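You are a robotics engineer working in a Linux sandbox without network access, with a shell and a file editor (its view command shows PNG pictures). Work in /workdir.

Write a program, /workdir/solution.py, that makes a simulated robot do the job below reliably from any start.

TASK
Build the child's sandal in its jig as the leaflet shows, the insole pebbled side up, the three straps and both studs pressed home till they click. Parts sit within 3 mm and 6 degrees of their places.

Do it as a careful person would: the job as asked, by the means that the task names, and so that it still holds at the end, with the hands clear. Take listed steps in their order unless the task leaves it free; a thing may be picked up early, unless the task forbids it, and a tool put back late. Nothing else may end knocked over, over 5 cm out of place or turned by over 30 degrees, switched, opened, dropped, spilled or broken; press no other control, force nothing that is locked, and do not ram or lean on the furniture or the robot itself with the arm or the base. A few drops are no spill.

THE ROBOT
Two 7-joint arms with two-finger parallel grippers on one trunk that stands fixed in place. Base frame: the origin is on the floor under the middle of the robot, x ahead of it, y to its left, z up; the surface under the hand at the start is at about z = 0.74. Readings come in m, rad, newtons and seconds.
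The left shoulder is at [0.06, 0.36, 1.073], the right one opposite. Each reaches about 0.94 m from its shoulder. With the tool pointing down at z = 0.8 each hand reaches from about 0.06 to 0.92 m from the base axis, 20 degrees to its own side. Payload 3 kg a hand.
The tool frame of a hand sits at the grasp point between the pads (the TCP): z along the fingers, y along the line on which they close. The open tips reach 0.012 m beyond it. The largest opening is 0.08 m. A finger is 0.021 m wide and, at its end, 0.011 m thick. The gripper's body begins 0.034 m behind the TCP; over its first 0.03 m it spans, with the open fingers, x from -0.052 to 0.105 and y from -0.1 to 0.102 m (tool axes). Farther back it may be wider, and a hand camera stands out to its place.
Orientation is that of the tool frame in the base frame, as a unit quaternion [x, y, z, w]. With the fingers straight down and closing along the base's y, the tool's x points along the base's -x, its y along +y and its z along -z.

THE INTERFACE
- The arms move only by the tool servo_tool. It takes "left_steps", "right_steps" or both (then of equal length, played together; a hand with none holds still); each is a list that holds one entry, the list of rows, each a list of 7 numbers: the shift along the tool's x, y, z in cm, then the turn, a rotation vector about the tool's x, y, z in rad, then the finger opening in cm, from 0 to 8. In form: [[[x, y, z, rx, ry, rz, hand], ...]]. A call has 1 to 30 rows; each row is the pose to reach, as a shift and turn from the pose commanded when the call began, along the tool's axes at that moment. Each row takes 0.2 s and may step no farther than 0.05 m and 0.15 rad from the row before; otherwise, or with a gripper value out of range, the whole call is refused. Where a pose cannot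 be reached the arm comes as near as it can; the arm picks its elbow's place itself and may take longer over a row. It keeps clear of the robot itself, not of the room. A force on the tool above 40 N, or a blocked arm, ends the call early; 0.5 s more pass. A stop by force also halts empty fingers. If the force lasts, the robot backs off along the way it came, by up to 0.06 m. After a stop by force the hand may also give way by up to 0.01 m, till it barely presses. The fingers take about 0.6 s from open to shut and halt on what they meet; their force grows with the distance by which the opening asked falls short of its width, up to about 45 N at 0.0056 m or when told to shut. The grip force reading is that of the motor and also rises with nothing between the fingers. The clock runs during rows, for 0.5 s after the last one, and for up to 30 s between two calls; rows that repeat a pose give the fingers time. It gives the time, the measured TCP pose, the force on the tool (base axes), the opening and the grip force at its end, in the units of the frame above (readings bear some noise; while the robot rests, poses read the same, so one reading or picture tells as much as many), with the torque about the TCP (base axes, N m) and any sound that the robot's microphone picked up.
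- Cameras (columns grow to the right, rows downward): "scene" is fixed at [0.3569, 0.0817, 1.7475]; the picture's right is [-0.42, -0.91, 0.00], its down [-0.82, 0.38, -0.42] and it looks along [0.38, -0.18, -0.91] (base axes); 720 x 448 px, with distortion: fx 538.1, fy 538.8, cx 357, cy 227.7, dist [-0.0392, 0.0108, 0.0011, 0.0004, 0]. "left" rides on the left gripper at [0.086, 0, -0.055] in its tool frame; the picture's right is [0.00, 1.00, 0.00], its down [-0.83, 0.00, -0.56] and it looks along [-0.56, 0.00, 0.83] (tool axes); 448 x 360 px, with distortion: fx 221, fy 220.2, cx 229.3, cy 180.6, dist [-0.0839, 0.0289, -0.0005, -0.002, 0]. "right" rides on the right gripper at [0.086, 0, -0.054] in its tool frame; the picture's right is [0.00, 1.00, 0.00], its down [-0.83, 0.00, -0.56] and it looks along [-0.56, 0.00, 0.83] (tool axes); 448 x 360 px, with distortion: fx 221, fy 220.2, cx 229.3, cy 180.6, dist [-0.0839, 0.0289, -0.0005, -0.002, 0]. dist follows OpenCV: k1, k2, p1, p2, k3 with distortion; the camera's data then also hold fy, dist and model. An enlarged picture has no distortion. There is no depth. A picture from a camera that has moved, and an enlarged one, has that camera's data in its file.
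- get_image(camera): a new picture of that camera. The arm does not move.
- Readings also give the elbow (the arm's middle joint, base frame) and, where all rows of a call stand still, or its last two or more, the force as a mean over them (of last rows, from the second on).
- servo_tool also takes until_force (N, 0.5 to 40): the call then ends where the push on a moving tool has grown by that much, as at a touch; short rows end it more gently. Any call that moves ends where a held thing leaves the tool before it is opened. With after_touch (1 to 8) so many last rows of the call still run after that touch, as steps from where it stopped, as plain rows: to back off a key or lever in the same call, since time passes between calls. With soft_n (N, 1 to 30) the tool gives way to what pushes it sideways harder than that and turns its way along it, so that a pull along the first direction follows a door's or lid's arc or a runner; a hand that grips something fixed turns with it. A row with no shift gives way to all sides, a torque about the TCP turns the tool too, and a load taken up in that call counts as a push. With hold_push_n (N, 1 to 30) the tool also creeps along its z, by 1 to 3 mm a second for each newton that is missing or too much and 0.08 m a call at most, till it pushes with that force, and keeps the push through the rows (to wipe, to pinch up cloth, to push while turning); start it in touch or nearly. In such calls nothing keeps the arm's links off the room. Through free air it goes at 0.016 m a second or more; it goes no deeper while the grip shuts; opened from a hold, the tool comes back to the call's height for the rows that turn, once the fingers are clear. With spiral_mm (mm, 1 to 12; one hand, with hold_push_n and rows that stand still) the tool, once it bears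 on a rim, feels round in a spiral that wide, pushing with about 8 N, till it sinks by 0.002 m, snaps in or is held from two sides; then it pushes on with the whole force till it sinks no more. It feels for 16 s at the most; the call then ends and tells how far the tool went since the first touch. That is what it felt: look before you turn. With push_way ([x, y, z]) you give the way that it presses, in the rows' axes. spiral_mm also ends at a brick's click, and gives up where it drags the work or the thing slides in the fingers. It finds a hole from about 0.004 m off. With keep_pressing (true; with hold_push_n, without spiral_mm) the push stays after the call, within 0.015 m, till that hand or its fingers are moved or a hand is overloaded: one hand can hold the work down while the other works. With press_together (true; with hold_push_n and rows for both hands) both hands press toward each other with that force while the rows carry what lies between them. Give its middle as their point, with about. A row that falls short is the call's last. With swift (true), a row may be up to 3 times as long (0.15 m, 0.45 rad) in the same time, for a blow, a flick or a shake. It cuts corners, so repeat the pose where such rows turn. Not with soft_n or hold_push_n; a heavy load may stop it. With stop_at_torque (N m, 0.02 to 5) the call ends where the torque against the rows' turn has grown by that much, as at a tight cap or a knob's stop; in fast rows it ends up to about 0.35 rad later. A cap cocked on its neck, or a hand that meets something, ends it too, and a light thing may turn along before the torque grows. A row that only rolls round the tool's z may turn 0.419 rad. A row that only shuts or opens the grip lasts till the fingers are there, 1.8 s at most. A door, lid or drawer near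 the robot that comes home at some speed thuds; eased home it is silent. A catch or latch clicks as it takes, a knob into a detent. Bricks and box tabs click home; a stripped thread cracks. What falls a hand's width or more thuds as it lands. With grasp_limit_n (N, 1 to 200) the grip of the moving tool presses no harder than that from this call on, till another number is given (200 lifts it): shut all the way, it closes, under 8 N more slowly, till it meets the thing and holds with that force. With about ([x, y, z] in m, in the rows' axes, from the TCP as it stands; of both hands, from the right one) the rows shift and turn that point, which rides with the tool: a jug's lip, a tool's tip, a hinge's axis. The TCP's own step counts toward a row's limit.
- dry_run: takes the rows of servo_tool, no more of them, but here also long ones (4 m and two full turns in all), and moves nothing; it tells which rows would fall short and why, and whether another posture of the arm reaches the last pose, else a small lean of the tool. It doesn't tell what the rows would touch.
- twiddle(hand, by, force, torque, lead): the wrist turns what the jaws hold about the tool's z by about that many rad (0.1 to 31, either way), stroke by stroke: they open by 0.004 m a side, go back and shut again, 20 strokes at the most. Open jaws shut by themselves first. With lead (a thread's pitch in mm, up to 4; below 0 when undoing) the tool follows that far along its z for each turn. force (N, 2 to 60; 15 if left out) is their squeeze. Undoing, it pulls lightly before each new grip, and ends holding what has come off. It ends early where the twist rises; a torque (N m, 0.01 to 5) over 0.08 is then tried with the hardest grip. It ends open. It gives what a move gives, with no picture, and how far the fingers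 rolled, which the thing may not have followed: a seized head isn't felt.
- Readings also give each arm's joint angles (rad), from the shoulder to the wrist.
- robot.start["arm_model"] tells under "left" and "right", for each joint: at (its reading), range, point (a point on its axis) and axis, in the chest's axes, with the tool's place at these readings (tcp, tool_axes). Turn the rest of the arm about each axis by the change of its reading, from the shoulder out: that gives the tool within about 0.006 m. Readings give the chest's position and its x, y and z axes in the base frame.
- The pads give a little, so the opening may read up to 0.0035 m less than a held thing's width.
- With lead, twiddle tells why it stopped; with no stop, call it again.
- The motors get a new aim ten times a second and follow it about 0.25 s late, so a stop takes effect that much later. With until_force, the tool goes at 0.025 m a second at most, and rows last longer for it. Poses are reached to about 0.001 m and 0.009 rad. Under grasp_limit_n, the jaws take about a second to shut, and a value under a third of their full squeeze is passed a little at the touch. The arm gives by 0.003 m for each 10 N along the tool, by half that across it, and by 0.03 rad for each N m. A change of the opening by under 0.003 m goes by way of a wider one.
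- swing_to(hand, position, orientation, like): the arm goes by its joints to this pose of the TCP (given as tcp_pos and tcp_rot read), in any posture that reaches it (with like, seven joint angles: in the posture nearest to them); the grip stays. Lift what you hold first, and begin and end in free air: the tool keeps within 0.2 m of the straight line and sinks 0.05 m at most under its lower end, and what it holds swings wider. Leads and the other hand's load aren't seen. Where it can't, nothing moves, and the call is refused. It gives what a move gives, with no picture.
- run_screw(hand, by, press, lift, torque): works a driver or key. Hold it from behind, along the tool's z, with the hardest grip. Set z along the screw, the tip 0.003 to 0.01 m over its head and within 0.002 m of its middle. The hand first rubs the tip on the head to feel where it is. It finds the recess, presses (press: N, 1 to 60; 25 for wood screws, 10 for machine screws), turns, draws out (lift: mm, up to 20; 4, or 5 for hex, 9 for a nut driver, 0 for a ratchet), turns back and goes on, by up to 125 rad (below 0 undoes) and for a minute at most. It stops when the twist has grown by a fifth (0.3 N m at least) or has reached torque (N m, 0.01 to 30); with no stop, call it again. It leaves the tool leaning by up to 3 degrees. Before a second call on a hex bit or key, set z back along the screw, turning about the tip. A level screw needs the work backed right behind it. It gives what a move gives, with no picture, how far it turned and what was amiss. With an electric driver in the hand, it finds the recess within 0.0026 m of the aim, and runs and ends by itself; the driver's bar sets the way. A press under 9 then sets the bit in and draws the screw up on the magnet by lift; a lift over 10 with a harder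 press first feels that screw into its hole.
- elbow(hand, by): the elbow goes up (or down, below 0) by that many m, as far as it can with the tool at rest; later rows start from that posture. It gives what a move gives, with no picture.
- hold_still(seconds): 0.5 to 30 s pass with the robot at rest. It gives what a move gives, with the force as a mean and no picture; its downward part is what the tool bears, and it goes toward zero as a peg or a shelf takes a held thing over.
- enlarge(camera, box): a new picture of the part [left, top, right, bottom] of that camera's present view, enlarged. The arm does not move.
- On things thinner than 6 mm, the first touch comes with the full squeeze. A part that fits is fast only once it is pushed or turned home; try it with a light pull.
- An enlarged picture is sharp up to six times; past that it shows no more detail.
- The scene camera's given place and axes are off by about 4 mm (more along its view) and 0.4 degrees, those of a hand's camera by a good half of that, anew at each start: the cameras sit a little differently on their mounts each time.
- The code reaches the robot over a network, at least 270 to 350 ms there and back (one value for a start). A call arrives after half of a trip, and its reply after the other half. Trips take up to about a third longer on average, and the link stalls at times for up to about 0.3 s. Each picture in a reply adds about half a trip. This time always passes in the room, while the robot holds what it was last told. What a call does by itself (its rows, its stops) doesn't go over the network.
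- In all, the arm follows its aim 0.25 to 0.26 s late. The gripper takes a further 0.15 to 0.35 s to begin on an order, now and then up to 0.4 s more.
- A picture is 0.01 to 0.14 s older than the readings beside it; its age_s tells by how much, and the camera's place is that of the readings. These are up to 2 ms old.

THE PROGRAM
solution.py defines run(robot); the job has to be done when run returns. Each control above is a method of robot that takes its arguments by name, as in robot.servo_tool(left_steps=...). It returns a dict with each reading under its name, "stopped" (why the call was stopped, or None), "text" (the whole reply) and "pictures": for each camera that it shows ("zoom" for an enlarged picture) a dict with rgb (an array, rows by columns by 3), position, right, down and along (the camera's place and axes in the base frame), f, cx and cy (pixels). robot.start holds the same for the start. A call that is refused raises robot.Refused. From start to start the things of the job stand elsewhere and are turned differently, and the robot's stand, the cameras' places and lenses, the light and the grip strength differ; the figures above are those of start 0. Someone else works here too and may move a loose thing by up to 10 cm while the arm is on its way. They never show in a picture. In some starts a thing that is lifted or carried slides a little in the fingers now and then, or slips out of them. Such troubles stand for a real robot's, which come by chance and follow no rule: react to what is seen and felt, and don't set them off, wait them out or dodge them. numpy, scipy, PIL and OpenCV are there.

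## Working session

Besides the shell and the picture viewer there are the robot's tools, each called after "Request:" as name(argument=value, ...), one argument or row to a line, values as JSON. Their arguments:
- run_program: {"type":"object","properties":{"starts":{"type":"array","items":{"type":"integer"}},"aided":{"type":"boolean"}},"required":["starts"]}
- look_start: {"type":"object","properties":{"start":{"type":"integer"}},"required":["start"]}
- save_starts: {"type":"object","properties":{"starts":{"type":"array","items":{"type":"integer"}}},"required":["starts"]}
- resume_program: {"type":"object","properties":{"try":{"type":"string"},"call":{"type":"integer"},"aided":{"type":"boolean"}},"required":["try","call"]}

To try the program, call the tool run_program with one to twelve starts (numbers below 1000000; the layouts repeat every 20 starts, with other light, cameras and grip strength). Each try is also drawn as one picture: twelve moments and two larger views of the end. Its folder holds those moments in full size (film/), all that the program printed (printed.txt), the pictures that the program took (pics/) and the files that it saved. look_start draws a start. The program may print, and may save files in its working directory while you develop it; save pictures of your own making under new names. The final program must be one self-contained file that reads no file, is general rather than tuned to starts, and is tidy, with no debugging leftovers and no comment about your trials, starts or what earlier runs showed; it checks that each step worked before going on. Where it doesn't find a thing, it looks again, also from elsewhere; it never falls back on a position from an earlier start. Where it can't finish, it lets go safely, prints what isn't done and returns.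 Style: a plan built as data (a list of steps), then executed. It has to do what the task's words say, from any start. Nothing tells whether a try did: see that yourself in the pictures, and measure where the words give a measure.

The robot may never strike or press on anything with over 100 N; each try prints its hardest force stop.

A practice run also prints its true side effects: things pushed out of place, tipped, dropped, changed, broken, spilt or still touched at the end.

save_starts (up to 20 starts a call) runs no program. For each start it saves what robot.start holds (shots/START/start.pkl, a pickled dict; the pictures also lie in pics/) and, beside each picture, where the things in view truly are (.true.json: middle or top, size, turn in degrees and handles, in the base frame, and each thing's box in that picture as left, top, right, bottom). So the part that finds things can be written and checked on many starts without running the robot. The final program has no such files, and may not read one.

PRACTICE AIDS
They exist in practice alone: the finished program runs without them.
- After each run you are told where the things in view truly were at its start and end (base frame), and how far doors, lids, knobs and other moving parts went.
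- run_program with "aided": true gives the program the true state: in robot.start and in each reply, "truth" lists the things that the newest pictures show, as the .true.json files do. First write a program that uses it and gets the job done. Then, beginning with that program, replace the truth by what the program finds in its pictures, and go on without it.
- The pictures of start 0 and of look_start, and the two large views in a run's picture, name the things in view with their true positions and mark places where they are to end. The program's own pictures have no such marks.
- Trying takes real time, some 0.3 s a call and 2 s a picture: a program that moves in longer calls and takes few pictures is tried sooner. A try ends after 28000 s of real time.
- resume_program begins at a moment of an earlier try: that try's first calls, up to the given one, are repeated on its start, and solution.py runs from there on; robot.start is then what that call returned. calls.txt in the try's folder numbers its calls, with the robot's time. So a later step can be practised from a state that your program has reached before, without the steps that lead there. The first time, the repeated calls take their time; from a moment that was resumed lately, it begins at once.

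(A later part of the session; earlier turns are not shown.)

View /workdir/runs/050_start126/film.png

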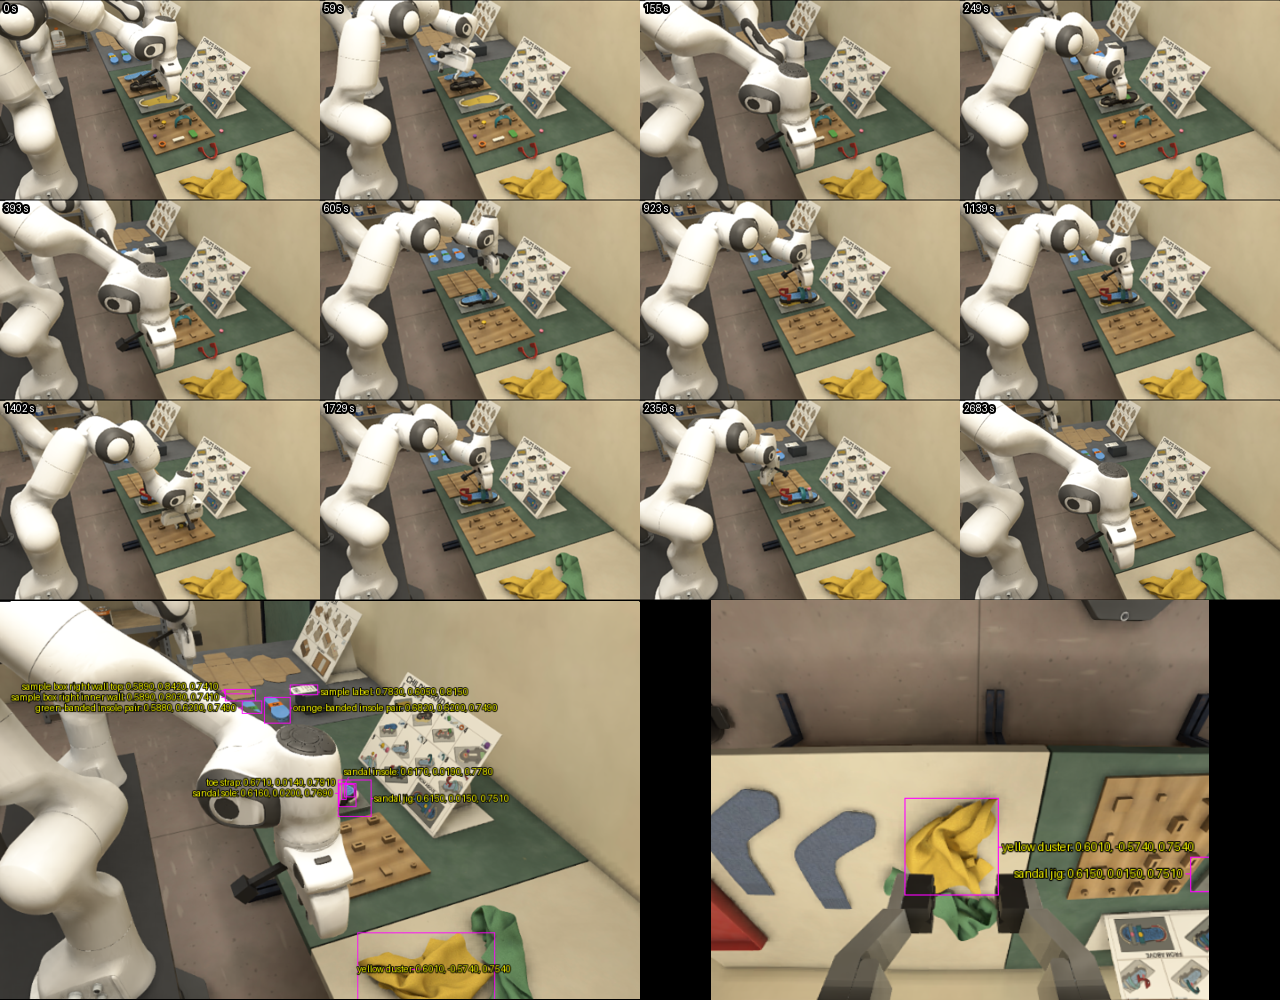

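```bash
cd /workdir && wc -l src/*.py && cat src/70_building.py
```

```text
    83 src/10_geometry.py
   271 src/20_shapes.py
   401 src/30_vision.py
   178 src/40_arms.py
   404 src/50_planning.py
   289 src/60_bench.py
   547 src/70_building.py
    39 src/80_plan.py
  2212 total


# ---------------------------------------------------------------- building

@dataclass
class Seat:
    """How a part goes in. It meets the mouth `entry` above its place and is guided over the next
    `lead_in`. It may be let go `proud` above its place, or is pushed till it `clicks`."""
    entry: float
    lead_in: float = 0.0
    proud: float = 1.0
    clicks: bool = False


@dataclass
class Looking:
    """A step that only looks, by that method of the Bench."""
    method: Callable


@dataclass
class Fitting:
    """A step that sets a part on a base; `place` is its pose there."""
    part: str
    base: str
    place: np.ndarray
    seat: Seat


@dataclass
class Check:
    """A step that makes sure that some parts are still in their places."""
    parts: tuple


@dataclass
class Load:
    """A part in the fingers: its pose in the tool frame, the grasp, and where it was taken from."""
    name: str
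    held: np.ndarray
    grasp: Grasp
    source: np.ndarray

    @property
    def kind(self):
        return KINDS[self.name]


SQUEEZE, BLOCKED, SEATING, CLICKING = 40, 4.5, 9.0, 30.0
GIVE_ALONG, GIVE_ACROSS = 0.3, 0.15
ROUNDS, ATTEMPTS = 3, 7
EASY_REACH = 830.0
UNTURNED, TURNED = (3, 3, 3, 0.005, 0.005, 0.005), (3, 3, 3, 3, 3, 3)
OTHER_RESTS = {"heel strap": turn(Y, -45), "shank": turn(X, 90),
               **dict.fromkeys(("ring", "core", "pink stud", "yellow stud"), turn(Y, 90))}
PRESS_POINTS = {
    "sole": [(x, 0, RIM + 1) for x in (-70, -35, 70, 85)],
    "cushion": [(0, 0, INSERT)], "shank": [(-14, 0, INSERT), (14, 0, INSERT)],
    "ring": [(0, 0, INSERT)], "core": [(0, 0, INSERT)],
    "insole": [(x, 0, 7.2) for x in (-60, -35, 0, 60, 83)],
    "toe strap": [(0, 0, POST_FOOT["toe strap"] + 7)],
    "instep strap": [(0, 0, POST_FOOT["instep strap"] + 7)],
    "heel strap": [(0, 31, 36.4), (0, -31, 36.4)],
    "pink stud": [(0, 0, 13)], "yellow stud": [(0, 0, 13)],
}


def giving_way(hand):
    """A level shift that takes most of the sideways force off a hand."""
    return 0.6 * GIVE_ACROSS * hand.force * (1, 1, 0)


class Builder:
    """Carries out steps, checking each."""

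    def __init__(self, robot):
        self.bench = Bench(robot)
        self.begun, self.done, self.clicks = {}, set(), dict.fromkeys(PARTS, 0)

    def goal(self, step):
        return self.bench.places[step.base] @ step.place

    def clicked(self, name):
        """Whether a part has clicked in and not popped out again, going by what was heard while
        it was worked on."""
        for hand in self.bench.hands:
            self.clicks[name], hand.clicks = max(0, self.clicks[name] + hand.clicks), 0
        return self.clicks[name] > 0

    # ------------------------------------------------------------ taking and letting go

    def grip(self, name, carry):
        bench, hand, kind = self.bench, carry.hand, KINDS[name]
        at, width = bench.places[name], carry.grasp.width
        target = at @ carry.grasp.tool
        across = (target @ turn(X, -carry.grasp.skew))[:3, 1]
        upward = unit(Z - across[2] * across)
        bench.travel(hand, target)
        hand.set_fingers(width + 2 * carry.gap)
        view = hand.look(bench.centre(name), kind.mesh.radius + 14)
        fit = best_of(*(refine(kind, at, [view], bench.shapes(name), SLIDING, reaches)
                        for reaches in (FINE[1:], COARSE)))
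        distance, turned = mismatch(kind, fit.pose, at)
        if fit.grades[0] is not None and (fit.grade < LIKELY or distance > 1.8 or turned > 4):
            raise Trouble(f"the {name} has moved")
        bench.snags += [target, target @ turn(Z, 180)]
        near = way_out(kind, at, target, width + 2 * carry.gap, upward) @ target
        above = pose(upward * (hand.aim - near)[2, 3] / upward[2]) @ near
        if np.linalg.norm((above - hand.aim)[:3, 3]) > 2:
            hand.move(above)
        if hand.feel(near, 8, step=5) or hand.feel(target, 5, step=1.5):
            if np.linalg.norm((hand.tool - target)[:3, 3]) > 2.5:
                raise Trouble(f"the fingers met something by the {name}")
            hand.move(shift(z=0.4) @ hand.aim)
        hand.set_fingers(0, grasp_limit_n=SQUEEZE)
        if not carry.grasp.holds(hand.opening):
            hand.set_fingers(width + 2 * carry.gap)
            raise Trouble(f"the fingers did not close on the {name}")
        del bench.snags[-2:]
        hand.load = Load(name, inv(hand.tool) @ bench.places.pop(name), carry.grasp, at)

    def holds_fast(self, hand):
        """Tries a gripped part with a light pull. If the sandal's weight hangs on it, it is let
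        down again and counts as clicked in."""
        name = hand.load.name
        for _ in range(2):
            hand.move(pose(giving_way(hand) + 2.5 * Z) @ hand.aim, step=1)
        weight = hand.weigh()
        self.note("pull", name, weight, hand.force)
        if weight < 0.7:
            return False
        self.set_down(hand, shift(z=-5) @ hand.aim)
        self.clicks[name] = 1
        return True

    def check_load(self, hand):
        """Measures how the part sits in the fingers. One camera tells little about depth, so of
        the poses along its line of sight this takes the one nearest to a slide straight down."""
        load, kind = hand.load, hand.load.kind
        if not load.grasp.holds(hand.opening):
            raise Trouble(f"the {load.name} slipped out of the fingers")
        view = hand.look(apply(hand.tool @ load.held, kind.mesh.centre), kind.mesh.radius + 14)
        at = view.tool @ load.held
        fit = best_of(*(refine(kind, shift(z=-slide) @ at, [view], (), UNTURNED, FINE)
                        for slide in (0, 3.5, 7)))
        turned = refine(kind, fit.pose, [view], (), TURNED, FINE)
        if fit.grade < SURE:
            slid = [view.tool @ shift(x, 0, z) @ load.held
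                    for x in (-10, -5, 0, 5, 10) for z in (0, 5)]
            turned = best_of(*(refine(kind, start, [view], (), TURNED, COARSE[1:])
                               for start in (fit.pose, *slid)))
        self.note("hold", fit.grade, turned.grade, mismatch(kind, turned.pose, at)[1])
        fit = turned if turned.grade > fit.grade + 0.05 else fit
        if fit.grade < LIKELY:
            raise Trouble(f"the {load.name} is not as it should be in the fingers")
        grip = apply(load.grasp.tool, 8 * Z)
        moved, ray = apply(fit.pose, grip) - apply(at, grip), unit(apply(at, grip) - view.eye)
        weights = ray * (2, 2, 0.15)
        depth = -(weights @ moved) / (weights @ ray + (kind.mesh.radius / 70) ** 2)
        load.held = inv(view.tool) @ pose(depth * ray) @ fit.pose
        load.held[1, 3] -= apply(load.held, grip)[1]

    def view_load(self, hand):
        """Measures the load with both cameras, while the hands are near each other."""
        load, kind, at = hand.load, hand.load.kind, hand.tool @ hand.load.held
        centre = apply(at, kind.mesh.centre)
        views = [each.look(centre, kind.mesh.radius + 14) for each in self.bench.hands]
        fingers = [(view.fingers, view.tool) for view in views]
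        fit = refine(kind, at, views, fingers, (5, 5, 5, 8, 8, 8))
        self.note("both", fit.grades, mismatch(kind, fit.pose, at))
        if fit.grade < LIKELY:
            raise Trouble(f"the {load.name} is not as it should be in the fingers")
        load.held = inv(hand.tool) @ fit.pose
        return fit.pose

    def hand_over(self, carry):
        """Passes the load to the other hand. Gives that hand's carry."""
        bench, giver, taker, grasp = self.bench, carry.hand, carry.onward.hand, carry.onward.grasp
        load = giver.load
        bench.travel(giver, carry.goal @ inv(load.held))
        bench.active = [giver, taker]
        bench.glide(taker, giver.tool @ load.held @ grasp.tool @ STANDOFF)
        taker.set_fingers(grasp.width + 3 * PICK_GAP)
        at = self.view_load(giver)
        taker.move(at @ grasp.tool @ shift(z=-30))
        taken = not taker.feel(at @ grasp.tool, 4, step=2)
        if taken:
            taker.set_fingers(0, grasp_limit_n=SQUEEZE)
            taken = grasp.holds(taker.opening)
        if taken:
            rests = np.array(self.resting_poses(load.name) + [load.source])
            access = Access([taker], bench.relief(), [grasp], rests, PICK_GAP, DROP)
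            rest = rests[access.cost.argmin()]
            giver.load, taker.load = None, Load(load.name, inv(taker.tool) @ at, grasp, rest)
        free = giver if taken else taker
        free.set_fingers(free.opening + 3 * PICK_GAP)
        free.move(free.aim @ shift(z=-30), step=5)
        free.move(free.aim @ shift(z=30) @ STANDOFF)
        if not taken:
            raise Trouble(f"the {taker.side} hand did not get hold of the {load.name}")
        self.view_load(taker)
        return carry.onward

    def aim_load(self, hand, goal, proud):
        """The tool's pose that puts the load at its goal, and how far above that it must let go."""
        load = hand.load
        access = Access([hand], self.bench.relief(), [Grasp(inv(load.held), load.grasp.width)],
                        goal @ load.kind.twins(), -1.5, proud + 3)
        cost = access.cost.ravel()
        if access.clear[0, 0] and np.linalg.norm(rotvec(access.tools[0, 0] @ inv(hand.aim))) < 0.2:
            cost[0] = -10 if access.lift[0, 0] < proud + 1.5 else 10
        if not np.isfinite(cost.min()):
            raise Trouble(f"the {load.name} has slid too far in the fingers")
        return access.tools[cost.argmin(), 0], access.lift[cost.argmin(), 0]

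    def bring(self, hand, goal, seat):
        """Carries the load to just above the mouth of its place. Gives what aim_load gives."""
        self.bench.travel(hand, goal @ inv(hand.load.held))
        self.check_load(hand)
        tool, lift = self.aim_load(hand, goal, seat.proud)
        correction = np.linalg.norm(rotvec(tool @ inv(hand.aim)))
        if correction > 0.25:
            self.bench.travel(hand, tool)
        elif correction > 0.06:
            hand.move(shift(z=(hand.aim - tool)[2, 3]) @ tool)
        if hand.feel(shift(z=max(seat.entry, lift) + 7) @ tool, 8, step=5):
            self.bench.snags.append(tool)
            raise Trouble(f"the {hand.load.name} met something on its way down")
        self.check_load(hand)
        return self.aim_load(hand, tool @ hand.load.held, seat.proud)

    def release(self, hand, at, rise=0.5):
        """Takes the push off the load, opens just wide enough and rises. A finger that has come
        to bear on something is eased off it first, or it would drag that up."""
        give = hand.force * (GIVE_ACROSS, GIVE_ACROSS, GIVE_ALONG) * (hand.force[2] > 2)
        hand.move(pose(give + rise * Z) @ hand.aim, step=2)
        load, hand.load = hand.load, None
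        self.bench.places[load.name] = at
        hand.set_fingers(hand.opening + 5.2)
        if np.linalg.norm(hand.force[:2]) > 1.5:
            hand.move(pose(giving_way(hand) + 0.8 * unit(hand.force * (1, 1, 0))) @ hand.aim)
        clear = way_out(load.kind, hand.aim @ load.held, hand.aim, load.grasp.width + 2) @ hand.aim
        hand.move(clear, shift(z=8) @ clear, step=4)

    def set_down(self, hand, tool):
        """Lowers the load till it stands on something, and leaves it there."""
        if not hand.feel(shift(z=4) @ tool, 6, step=3):
            hand.feel(shift(z=-1) @ tool, 3.5)
        self.release(hand, hand.tool @ hand.load.held, 1.0)

    def put_aside(self, carry):
        hand, tool = carry.hand, carry.goal @ carry.grasp.tool
        if carry.grasp.slack:
            self.bench.travel(hand, tool)
        else:
            tool, lift = self.bring(hand, carry.goal, Seat(0, proud=DROP))
            tool = shift(z=lift) @ tool
        self.set_down(hand, tool)

    def make_safe(self):
        """Puts back what a hand still holds, or notes where a part was lost."""
        bench = self.bench
        for hand in bench.hands:
            for _ in range(3):
                load = hand.load
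                if load and hand.opening < max(load.grasp.width - 8, 0.8):
                    height = hand.tool[2, 3] - (load.source @ load.grasp.tool)[2, 3]
                    bench.places[load.name] = shift(z=-height) @ hand.tool @ load.held
                    hand.load = None
                elif load:
                    try:
                        bench.travel(hand, load.source @ load.grasp.tool)
                        self.set_down(hand, load.source @ load.grasp.tool)
                    except Trouble as trouble:
                        print(f"While putting the {load.name} back, {trouble}.")

    def recover(self, step):
        """After a trouble: empties the hands and measures the other loose parts again."""
        self.make_safe()
        self.bench.look_for([name for name in PARTS if name not in (step.part, *self.done)])

    def withdraw(self):
        """Leaves the hands empty and clear of the work."""
        self.make_safe()
        for hand in self.bench.active:
            for _ in range(ROUNDS):
                try:
                    self.bench.glide(hand, hand.park)
                    break
                except Trouble as trouble:
                    print(f"While withdrawing, {trouble}.")

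    def follow_jig(self):
        """Tells whether the work has moved. A bare sole that has ridden up is put back; if the jig
        has shifted, all that is built is moved along with it."""
        places, name = self.bench.places, "sole" if "sole" in self.done else "jig"
        before = places[name]
        self.bench.measure(name)
        at, places[name] = places[name], before
        if apply(at - before, JIG_ENDS)[:, 2].max() > 4:
            bare = "insole" not in self.begun
            if bare:
                self.fit(self.begun["sole"])
            return bare
        twist = np.r_[(at - before)[:2, 3], 0, rotvec(at @ inv(before)) * Z]
        if np.linalg.norm(twist * (1, 1, 0, 0, 0, 70)) < 1.3:
            return False
        for part in ("jig", *self.done):
            places[part] = nudge(places[part], twist, before[:3, 3])
        return True

    # ------------------------------------------------------------ setting parts in

    def way_in(self, hand, seat):
        """The direction in which a blocked part has to move: with the push of a lead-in, or else
        away from the side on which it bears."""
        force, torque, load = hand.force, hand.torque, hand.load
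        if seat.lead_in:
            return unit(force * (1, 1, 0))
        at = hand.tool @ load.held
        lever = apply(at, load.kind.mesh.centre) - hand.tool[:3, 3]
        bearing = np.cross(Z, torque - np.cross(lever, force))
        sides = bearing @ at[:3, :3] / np.ptp(load.kind.mesh.points, axis=0)
        return -unit(at[:3, :2] @ sides[:2] * (1, 1, 0))

    def find_mouth(self, hand, tool, seat, lift):
        """Feels for the way in, till the part is past the lead-in. Tells whether it got there."""
        aside, height = np.zeros(3), max(seat.entry, lift) + 1.5
        inside = max(seat.entry - seat.lead_in - 1.6, lift + 1.4)
        for _ in range(28):
            hand.move(pose(aside + height * Z) @ tool, step=1.5)
            reached = (hand.tool - tool)[2, 3]
            self.note("mouth", height, reached, aside[:2], (hand.tool - tool)[:2, 3], hand.force, hand.torque)
            if reached < inside:
                return True
            if hand.force[2] > BLOCKED * (2 if seat.lead_in else 1):
                aside, height = 0.8 * aside + 0.65 * self.way_in(hand, seat), reached + 0.7
            else:
                aside, height = aside + giving_way(hand), max(height - 2.2, lift)
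        return False

    def push(self, hand, name, seat, depth):
        """Presses down by that depth and a little more, giving way to the sides. Stops at a firm
        push; for a part that has yet to click, at a hard one."""
        bottom = hand.tool[2, 3] - depth - (2 if seat.clicks else 0.6)
        for _ in range(14):
            limit = CLICKING if seat.clicks and not self.clicked(name) else SEATING
            if hand.tool[2, 3] < bottom or hand.force[2] > limit:
                break
            down = 0.5 + min(2, hand.tool[2, 3] - bottom, GIVE_ALONG * (limit - hand.force[2]))
            hand.move(pose(giving_way(hand) - down * Z) @ hand.aim, step=0.8)
            self.note("push", hand.tool[2, 3] - bottom, hand.force, hand.torque, self.clicks[name])

    def insert(self, step, carry):
        hand, seat = carry.hand, step.seat
        tool, lift = self.bring(hand, carry.goal, seat)
        inside = self.find_mouth(hand, tool, seat, lift)
        if seat.clicks and not inside:
            raise Trouble(f"the {step.part} found no way in")
        if inside and lift > 1 and not seat.clicks:
            hand.feel(shift(z=lift - 0.8) @ tool, 3)
        elif inside:
            self.push(hand, step.part, seat, (hand.tool - tool)[2, 3] - lift)
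        self.release(hand, tool @ hand.load.held, 1.0 if lift > 1 else 0.5)

    def press(self, step):
        """Coaxes a part that is nearly in place: shut fingers draw it over and press it down."""
        bench, name, kind = self.bench, step.part, KINDS[step.part]
        at, goal = bench.places[name], self.goal(step)
        if kind.flips and at[2, 2] < 0:
            at = at @ kind.twins()[-1]
        points = np.array(PRESS_POINTS[name])
        taps = pinches((0, 0, 0), [turn(Z, azimuth) for azimuth in range(0, 360, 45)], 0, {0: 0})
        spots = np.array([pose(point) for point in apply(at, points)])
        access = Access(bench.hands, bench.relief(name), taps, spots, 0, 1.5)
        cost = access.cost - 10 * apply(at - goal, points)[:, 2:]
        if not np.isfinite(cost.min()):
            raise Trouble(f"no finger can get at the {name}")
        number, spot, tap = np.unravel_index(cost.argmin(), cost.shape)
        hand, tool = bench.hands[number], access.tools[spot, tap]
        bench.travel(hand, tool)
        hand.set_fingers(0)
        if hand.feel(shift(z=10) @ tool, 6, step=5):
            raise Trouble(f"the fingers met something above the {name}")
        hand.feel(shift(z=-16) @ tool, 3.5)
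        astray = apply(goal - at, points[spot] if name in LONG_PARTS else kind.mesh.centre)
        if not step.seat.clicks:
            over = pose((astray + np.clip(astray, -1.5, 1.5)) * (1, 1, 0) - 1.5 * Z)
            hand.move(shift(z=-1) @ hand.aim, over @ hand.aim, step=0.8)
        self.push(hand, name, step.seat, 3 + abs(astray[2]))
        hand.move(shift(z=25) @ hand.aim, step=4)

    # ------------------------------------------------------------ steps

    def free_spots(self, name):
        """Free, flat patches of the bench, some for each hand and one for both, where a part can be
        left for a while. The long parts have room only where they lay at first."""
        bench, kind = self.bench, KINDS[name]
        if name in LONG_PARTS:
            return [bench.first_seen[name]]
        relief, room = bench.relief(name), int(kind.mesh.radius) + 18
        highest = relief.grown(room)
        lowest = cv2.erode(relief.maps[0], np.ones((2 * room - 24,) * 2, np.uint8))
        jig, spots = bench.places["jig"], []
        ahead = np.arange(room - BENCH_FRONT, EASY_REACH - jig[0, 3], 10)
        grid = np.meshgrid(ahead, np.arange(-440, 441, 10), [0])
        grid = apply(jig, np.stack(grid, -1).reshape(-1, 3))
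        cells = tuple((grid[:, :2] - Relief.CORNER).astype(int).T)
        grid[:, 2] = highest[cells]
        free = (highest[cells] - lowest[cells] < 1.5) & (grid[:, 2] < TABLE + BOARD + 2)
        crowding = relief.grown(room + 45)[cells] - grid[:, 2]
        for y, spread, count in ((0, 0.5, 1), (200, 2, 2), (-200, 2, 2)):
            effort = np.hypot(grid[:, 0] - 540, (grid[:, 1] - y) / spread) + 2 * crowding
            for _ in range(count):
                choice = np.where(free & (grid[:, 1] * y >= 0), effort, np.inf)
                if np.isfinite(choice.min()):
                    spots.append(grid[choice.argmin()])
                    free &= np.linalg.norm(grid - spots[-1], axis=1) > 110
        return spots

    def resting_poses(self, name):
        kind, relief, spots = KINDS[name], self.bench.relief(name), self.free_spots(name)
        swing = 360 // kind.turns if kind.turns and name not in LONG_PARTS else 45
        others = rest_at(kind, relief, spots, OTHER_RESTS[name]) if name in OTHER_RESTS else []
        return rest_at(kind, relief, spots, np.eye(4), swing) + others

    def plan(self, step):
        """The part to move next and its carry. If no hand can take the step's part to its place,
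        that is a loose part that is in the way, or the part itself, out into the open."""
        bench, name = self.bench, step.part
        middle = np.array([max(540, bench.centre("jig")[0] - 70), 0, TABLE])

        def carry_without(*others):
            return plan_carry(bench.hands, bench.relief(name, *others), name, bench.places[name],
                              self.goal(step), step.seat.proud, lambda: self.resting_poses(name),
                              middle)

        carry = carry_without()
        if carry:
            return name, carry
        ends = np.array([bench.centre(name), self.goal(step)[:3, 3]])
        gaps = {other: np.linalg.norm(bench.centre(other) - ends, axis=1).min()
                for other in PARTS if other in bench.places and other not in (name, *self.done)}
        near = [other for other in sorted(gaps, key=gaps.get)[:3] if gaps[other] < 200]
        for part in [*filter(carry_without, near), name, *near]:
            if part != name:
                bench.examine(part)
            spots = [spot for spot in self.free_spots(part)
                     if part == name or np.linalg.norm(spot - ends, axis=1).min() > 130]
            carry = plan_removal(bench.hands, bench.relief(part), part, bench.places[part], spots)
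            if carry:
                return part, carry
        raise Trouble(f"no hand can take the {name} to its place")

    def offset(self, step):
        """Measures a part and its base. Gives how far the part is from its place. As it cannot
        sink into its base, a little of that is put down to the measurement."""
        bench, kind = self.bench, KINDS[step.part]
        bench.examine(step.part)
        if mismatch(kind, bench.places[step.part], self.goal(step))[0] < 12 and step.base != "jig":
            fit = refine(KINDS[step.base], bench.places[step.base], bench.latest_views,
                         bench.shapes(step.base), (1, 1, 0.01, 0.005, 0.005, 0.1), FINE[1:])
            if fit.grade > LIKELY:
                bench.places[step.base] = fit.pose
        at, goal = bench.places[step.part], self.goal(step)
        sunk = np.clip((apply(goal, kind.mesh.centre) - apply(at, kind.mesh.centre))[2], 0, 3)
        return mismatch(kind, shift(z=sunk) @ at, goal)

    def settle(self, step):
        """Notes a part as done: level and at its height, but where it was measured to the sides."""
        at, goal, kind = self.bench.places[step.part], self.goal(step), KINDS[step.part]
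        twins = goal @ kind.twins()
        twin = twins[np.linalg.norm(rotvec(at @ inv(twins)), axis=1).argmin()]
        centre = apply(goal, kind.mesh.centre)
        aside = (apply(at, kind.mesh.centre) - centre) * (1, 1, 0)
        spin = rotvec(at @ inv(twin)) * Z * bool(kind.turns)
        self.bench.places[step.part] = nudge(goal, np.r_[aside, spin], centre)
        self.done.add(step.part)

    def fit(self, step, covered=False):
        """Works on a part till it is measured in its place and, if it is one that clicks, was heard
        or felt to be fast. One that has clicked or is covered by others is only pressed, as lifting
        it would lift the sandal."""
        self.begun[step.part], presses = step, 0
        self.done.discard(step.part)
        for attempt in range(ATTEMPTS):
            try:
                distance, turned = self.offset(step)
                clicked = self.clicked(step.part)
                in_place = distance < min(2 + presses / 5, 2.5) and turned < 4
                if in_place and (clicked or not step.seat.clicks):
                    self.settle(step)
                    return
                if attempt and self.follow_jig():
                    continue
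                nearly_in = distance < step.seat.entry + 1.5 and turned < 30
                if nearly_in and (presses < 2 or covered or clicked):
                    presses += 1
                    self.press(step)
                    continue
                name, carry = self.plan(step)
                self.grip(name, carry)
                if in_place and name == step.part and self.holds_fast(carry.hand):
                    continue
                carry.hand.move(shift(z=15) @ carry.hand.aim, step=4)
                presses = self.clicks[step.part] = 0
                if carry.onward:
                    carry = self.hand_over(carry)
                if carry.final:
                    self.insert(step, carry)
                else:
                    self.put_aside(carry)
            except Trouble as trouble:
                print(f"{step.part}: {trouble}; looking again.")
                self.recover(step)
                if step.part not in self.bench.places:
                    raise
        raise Trouble(f"the {step.part} would not go in")

    def look(self, step):
        step.method(self.bench)

    def check(self, step):
        bench = self.bench
        self.follow_jig()
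        views = bench.look_twice(bench.centre("sole") + 10 * Z, 115, distance=230)
        for name in step.parts:
            if name in self.done:
                kind, at, others = KINDS[name], bench.places[name], bench.shapes(name)
                fit = fit_at_rest(kind, at, views, others, FINE)
                self.note("check", name, fit.grades, mismatch(kind, fit.pose, at))
                distance, turned = mismatch(kind, fit.pose, self.goal(self.begun[name]))
                if fit.grade >= LIKELY and distance <= 2.2 and turned <= 5:
                    continue
            self.fit(self.begun[name], covered=name in LONG_PARTS)

    def carry_out(self, step):
        """Does one step of the plan, and starts it over a few times if it fails."""
        actions = {Looking: self.look, Fitting: self.fit, Check: self.check}
        for rounds_left in reversed(range(ROUNDS)):
            try:
                return actions[type(step)](step)
            except (Trouble, ValueError) as trouble:
                if not rounds_left:
                    raise Trouble(trouble) from trouble
                print(f"Starting the step over, because {trouble}.")
                self.make_safe()
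```

```bash
cd /workdir && ls runs/050_start126/pics | sed -n 1,6p; ls runs/050_start126/pics/*.png | xargs -n1 basename | tr '\n' ' ' | head -c 6000; echo; awk '$2>690 && $2<1130' runs/050_start126/calls.txt | awk '{printf "%s:%s:%s ", $1,$2,substr($4,1,5)}'
```

```text
000_left.json
000_left.png
000_right.json
000_right.png
000_scene.json
000_scene.png
000_left.png 000_right.png 000_scene.png 002_zoom.png 004_zoom.png 008_zoom.png 009_zoom.png 012_zoom.png 013_zoom.png 016_zoom.png 017_zoom.png 019_zoom.png 020_zoom.png 023_zoom.png 024_zoom.png 028_zoom.png 029_zoom.png 032_zoom.png 033_zoom.png 035_zoom.png 036_zoom.png 039_zoom.png 040_zoom.png 042_zoom.png 043_zoom.png 047_zoom.png 050_zoom.png 052_zoom.png 055_zoom.png 057_zoom.png 060_zoom.png 062_zoom.png 065_zoom.png 068_zoom.png 070_zoom.png 075_zoom.png 085_zoom.png 087_zoom.png 1001_zoom.png 1003_zoom.png 1005_zoom.png 1007_zoom.png 1010_zoom.png 1019_zoom.png 1021_zoom.png 105_zoom.png 1063_zoom.png 1065_zoom.png 1067_zoom.png 1069_zoom.png 1072_zoom.png 107_zoom.png 1081_zoom.png 1083_zoom.png 111_zoom.png 1125_zoom.png 1127_zoom.png 1129_zoom.png 1131_zoom.png 1134_zoom.png 113_zoom.png 1143_zoom.png 1145_zoom.png 117_zoom.png 1187_zoom.png 1189_zoom.png 1192_zoom.png 1201_zoom.png 1203_zoom.png 1245_zoom.png 1247_zoom.png 1249_zoom.png 1251_zoom.png 1254_zoom.png 1263_zoom.png 1265_zoom.png 127_zoom.png 129_zoom.png 1307_zoom.png 1309_zoom.png 1311_zoom.png 1313_zoom.png 1316_zoom.png 1325_zoom.png 1327_zoom.png 1369_zoom.png 1371_zoom.png 1373_zoom.png 1375_zoom.png 1378_zoom.png 1387_zoom.png 1389_zoom.png 140_zoom.png 142_zoom.png 1431_zoom.png 1433_zoom.png 1435_zoom.png 1437_zoom.png 1440_zoom.png 1449_zoom.png 144_zoom.png 1451_zoom.png 147_zoom.png 1492_zoom.png 1494_zoom.png 1497_zoom.png 1499_zoom.png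 1502_zoom.png 150_zoom.png 1511_zoom.png 1513_zoom.png 1554_zoom.png 1556_zoom.png 1558_zoom.png 1560_zoom.png 1563_zoom.png 1573_zoom.png 1575_zoom.png 160_zoom.png 162_zoom.png 174_zoom.png 176_zoom.png 178_zoom.png 180_zoom.png 184_zoom.png 193_zoom.png 195_zoom.png 205_zoom.png 207_zoom.png 209_zoom.png 211_zoom.png 216_zoom.png 226_zoom.png 228_zoom.png 238_zoom.png 241_zoom.png 243_zoom.png 245_zoom.png 258_zoom.png 260_zoom.png 262_zoom.png 265_zoom.png 267_zoom.png 269_zoom.png 271_zoom.png 273_zoom.png 276_zoom.png 285_zoom.png 287_zoom.png 300_zoom.png 302_zoom.png 304_zoom.png 306_zoom.png 311_zoom.png 319_zoom.png 321_zoom.png 341_zoom.png 343_zoom.png 346_zoom.png 348_zoom.png 351_zoom.png 360_zoom.png 362_zoom.png 382_zoom.png 384_zoom.png 387_zoom.png 389_zoom.png 392_zoom.png 402_zoom.png 404_zoom.png 419_zoom.png 421_zoom.png 424_zoom.png 426_zoom.png 429_zoom.png 437_zoom.png 439_zoom.png 454_zoom.png 456_zoom.png 458_zoom.png 460_zoom.png 463_zoom.png 472_zoom.png 474_zoom.png 476_zoom.png 479_zoom.png 481_zoom.png 483_zoom.png 485_zoom.png 489_zoom.png 491_zoom.png 493_zoom.png 496_zoom.png 505_zoom.png 507_zoom.png 550_zoom.png 552_zoom.png 554_zoom.png 556_zoom.png 559_zoom.png 569_zoom.png 571_zoom.png 614_zoom.png 616_zoom.png 618_zoom.png 620_zoom.png 623_zoom.png 633_zoom.png 635_zoom.png 677_zoom.png 679_zoom.png 681_zoom.png 683_zoom.png 686_zoom.png 695_zoom.png 697_zoom.png 738_zoom.png 740_zoom.png 742_zoom.png 745_zoom.png 748_zoom.png 757_zoom.png 759_zoom.png 794_zoom.png 796_zoom.png 798_zoom.png 800_zoom.png 803_zoom.png 812_zoom.png 814_zoom.png 855_zoom.png 857_zoom.png 860_zoom.png 879_zoom.png 881_zoom.png 883_zoom.png 885_zoom.png 888_zoom.png 897_zoom.png 899_zoom.png 902_zoom.png 905_zoom.png 907_zoom.png 909_zoom.png 911_zoom.png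 913_zoom.png 915_zoom.png 917_zoom.png 920_zoom.png 938_zoom.png 940_zoom.png 942_zoom.png 944_zoom.png 948_zoom.png 957_zoom.png 959_zoom.png 
386:691.2:servo 387:692.8:servo 388:694.1:servo 389:696.0:swing 390:697.4:hold_ 391:697.7:enlar 392:699.6:servo 393:699.9:enlar 394:701.9:servo 395:703.2:servo 396:704.4:servo 397:705.6:servo 398:707.2:servo 399:708.7:servo 400:709.9:servo 401:711.1:servo 402:713.2:servo 403:715.4:servo 404:716.6:servo 405:719.0:swing 406:721.1:servo 407:721.4:enlar 408:726.3:swing 409:726.7:enlar 410:729.6:swing 411:730.0:enlar 412:733.3:swing 413:733.7:enlar 414:736.5:swing 415:738.5:servo 416:738.9:enlar 417:742.7:servo 418:745.1:servo 419:746.9:servo 420:748.5:servo 421:750.0:servo 422:751.5:swing 423:753.3:servo 424:753.6:enlar 425:757.0:swing 426:757.4:enlar 427:764.2:swing 428:764.5:enlar 429:767.7:swing 430:771.0:swing 431:771.4:enlar 432:774.1:swing 433:774.5:enlar 434:778.0:swing 435:778.3:enlar 436:781.3:swing 437:781.6:enlar 438:785.8:swing 439:788.9:swing 440:789.3:enlar 441:792.3:swing 442:792.6:enlar 443:797.7:swing 444:798.0:enlar 445:807.4:swing 446:809.2:servo 447:809.5:enlar 448:813.5:servo 449:816.0:servo 450:817.6:servo 451:819.2:servo 452:820.5:servo 453:822.3:swing 454:823.6:hold_ 455:824.8:servo 456:825.2:enlar 457:826.9:servo 458:827.2:enlar 459:829.4:servo 460:830.6:servo 461:832.4:servo 462:833.6:servo 463:834.9:servo 464:836.1:servo 465:837.3:servo 466:839.4:servo 467:840.6:servo 468:841.8:servo 469:843.1:servo 470:844.9:servo 471:846.1:servo 472:847.3:servo 473:848.6:servo 474:850.4:servo 475:851.6:servo 476:852.9:servo 477:854.1:servo 478:855.9:servo 479:857.1:servo 480:858.4:servo 481:859.6:servo 482:861.4:servo 483:862.7:servo 484:863.9:servo 485:865.1:servo 486:867.0:servo 487:868.0:servo 488:869.9:swing 489:871.3:hold_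 490:872.3:servo 491:875.3:servo 492:878.0:servo 493:879.0:servo 494:880.6:servo 495:882.9:servo 496:884.4:servo 497:885.6:swing 498:887.7:servo 499:888.0:enlar 500:891.5:swing 501:891.8:enlar 502:894.8:swing 503:895.1:enlar 504:899.4:swing 505:899.8:enlar 506:907.8:swing 507:909.4:servo 508:909.8:enlar 509:913.8:servo 510:916.3:servo 511:917.9:servo 512:919.5:servo 513:920.8:servo 514:923.2:swing 515:924.6:hold_ 516:926.6:servo 517:926.9:enlar 518:928.5:servo 519:928.9:enlar 520:931.0:servo 521:932.2:servo 522:933.4:servo 523:935.5:servo 524:936.7:servo 525:937.9:servo 526:939.1:servo 527:940.4:servo 528:942.4:servo 529:943.7:servo 530:944.9:servo 531:946.1:servo 532:948.0:servo 533:949.2:servo 534:950.4:servo 535:951.6:servo 536:952.9:servo 537:954.9:servo 538:956.1:servo 539:957.3:servo 540:958.6:servo 541:960.4:servo 542:961.6:servo 543:962.9:servo 544:964.1:servo 545:965.9:servo 546:967.2:servo 547:968.4:servo 548:969.5:servo 549:971.3:swing 550:972.6:hold_ 551:973.9:servo 552:976.9:servo 553:979.4:servo 554:980.4:servo 555:982.1:servo 556:983.1:servo 557:985.4:servo 558:986.9:servo 559:988.1:swing 560:990.0:servo 561:990.3:enlar 562:993.7:swing 563:994.0:enlar 564:997.8:swing 565:998.1:enlar 566:1002.4:swing 567:1002.8:enlar 568:1010.6:swing 569:1012.5:servo 570:1012.8:enlar 571:1016.7:servo 572:1019.1:servo 573:1020.7:servo 574:1022.4:servo 575:1023.6:servo 576:1025.5:swing 577:1026.8:hold_ 578:1028.1:servo 579:1028.4:enlar 580:1030.1:servo 581:1030.4:enlar 582:1032.5:servo 583:1033.8:servo 584:1035.0:servo 585:1037.0:servo 586:1038.3:servo 587:1039.5:servo 588:1040.7:servo 589:1042.5:servo 590:1043.9:servo 591:1045.1:servo 592:1046.3:servo 593:1048.2:servo 594:1049.4:servo 595:1050.6:servo 596:1051.8:servo 597:1053.7:servo 598:1054.9:servo 599:1056.1:servo 600:1057.4:servo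 601:1059.2:servo 602:1060.4:servo 603:1061.7:servo 604:1062.9:servo 605:1064.1:servo 606:1066.2:servo 607:1067.4:servo 608:1068.6:servo 609:1069.8:servo 610:1070.9:servo 611:1072.7:swing 612:1074.1:hold_ 613:1075.3:servo 614:1078.3:servo 615:1081.3:servo 616:1082.3:servo 617:1083.8:servo 618:1086.0:servo 619:1087.5:servo 620:1088.7:swing 621:1090.7:servo 622:1091.0:enlar 623:1094.5:swing 624:1094.9:enlar 625:1098.0:swing 626:1098.3:enlar 627:1103.4:swing 628:1103.8:enlar 629:1109.8:swing 630:1111.8:servo 631:1112.2:enlar 632:1116.0:servo 633:1118.4:servo 634:1120.0:servo 635:1121.7:servo 636:1122.9:servo 637:1124.6:swing 638:1126.0:hold_ 639:1127.2:servo 640:1127.5:enlar 641:1129.2:servo 642:1129.5:enlar 
```

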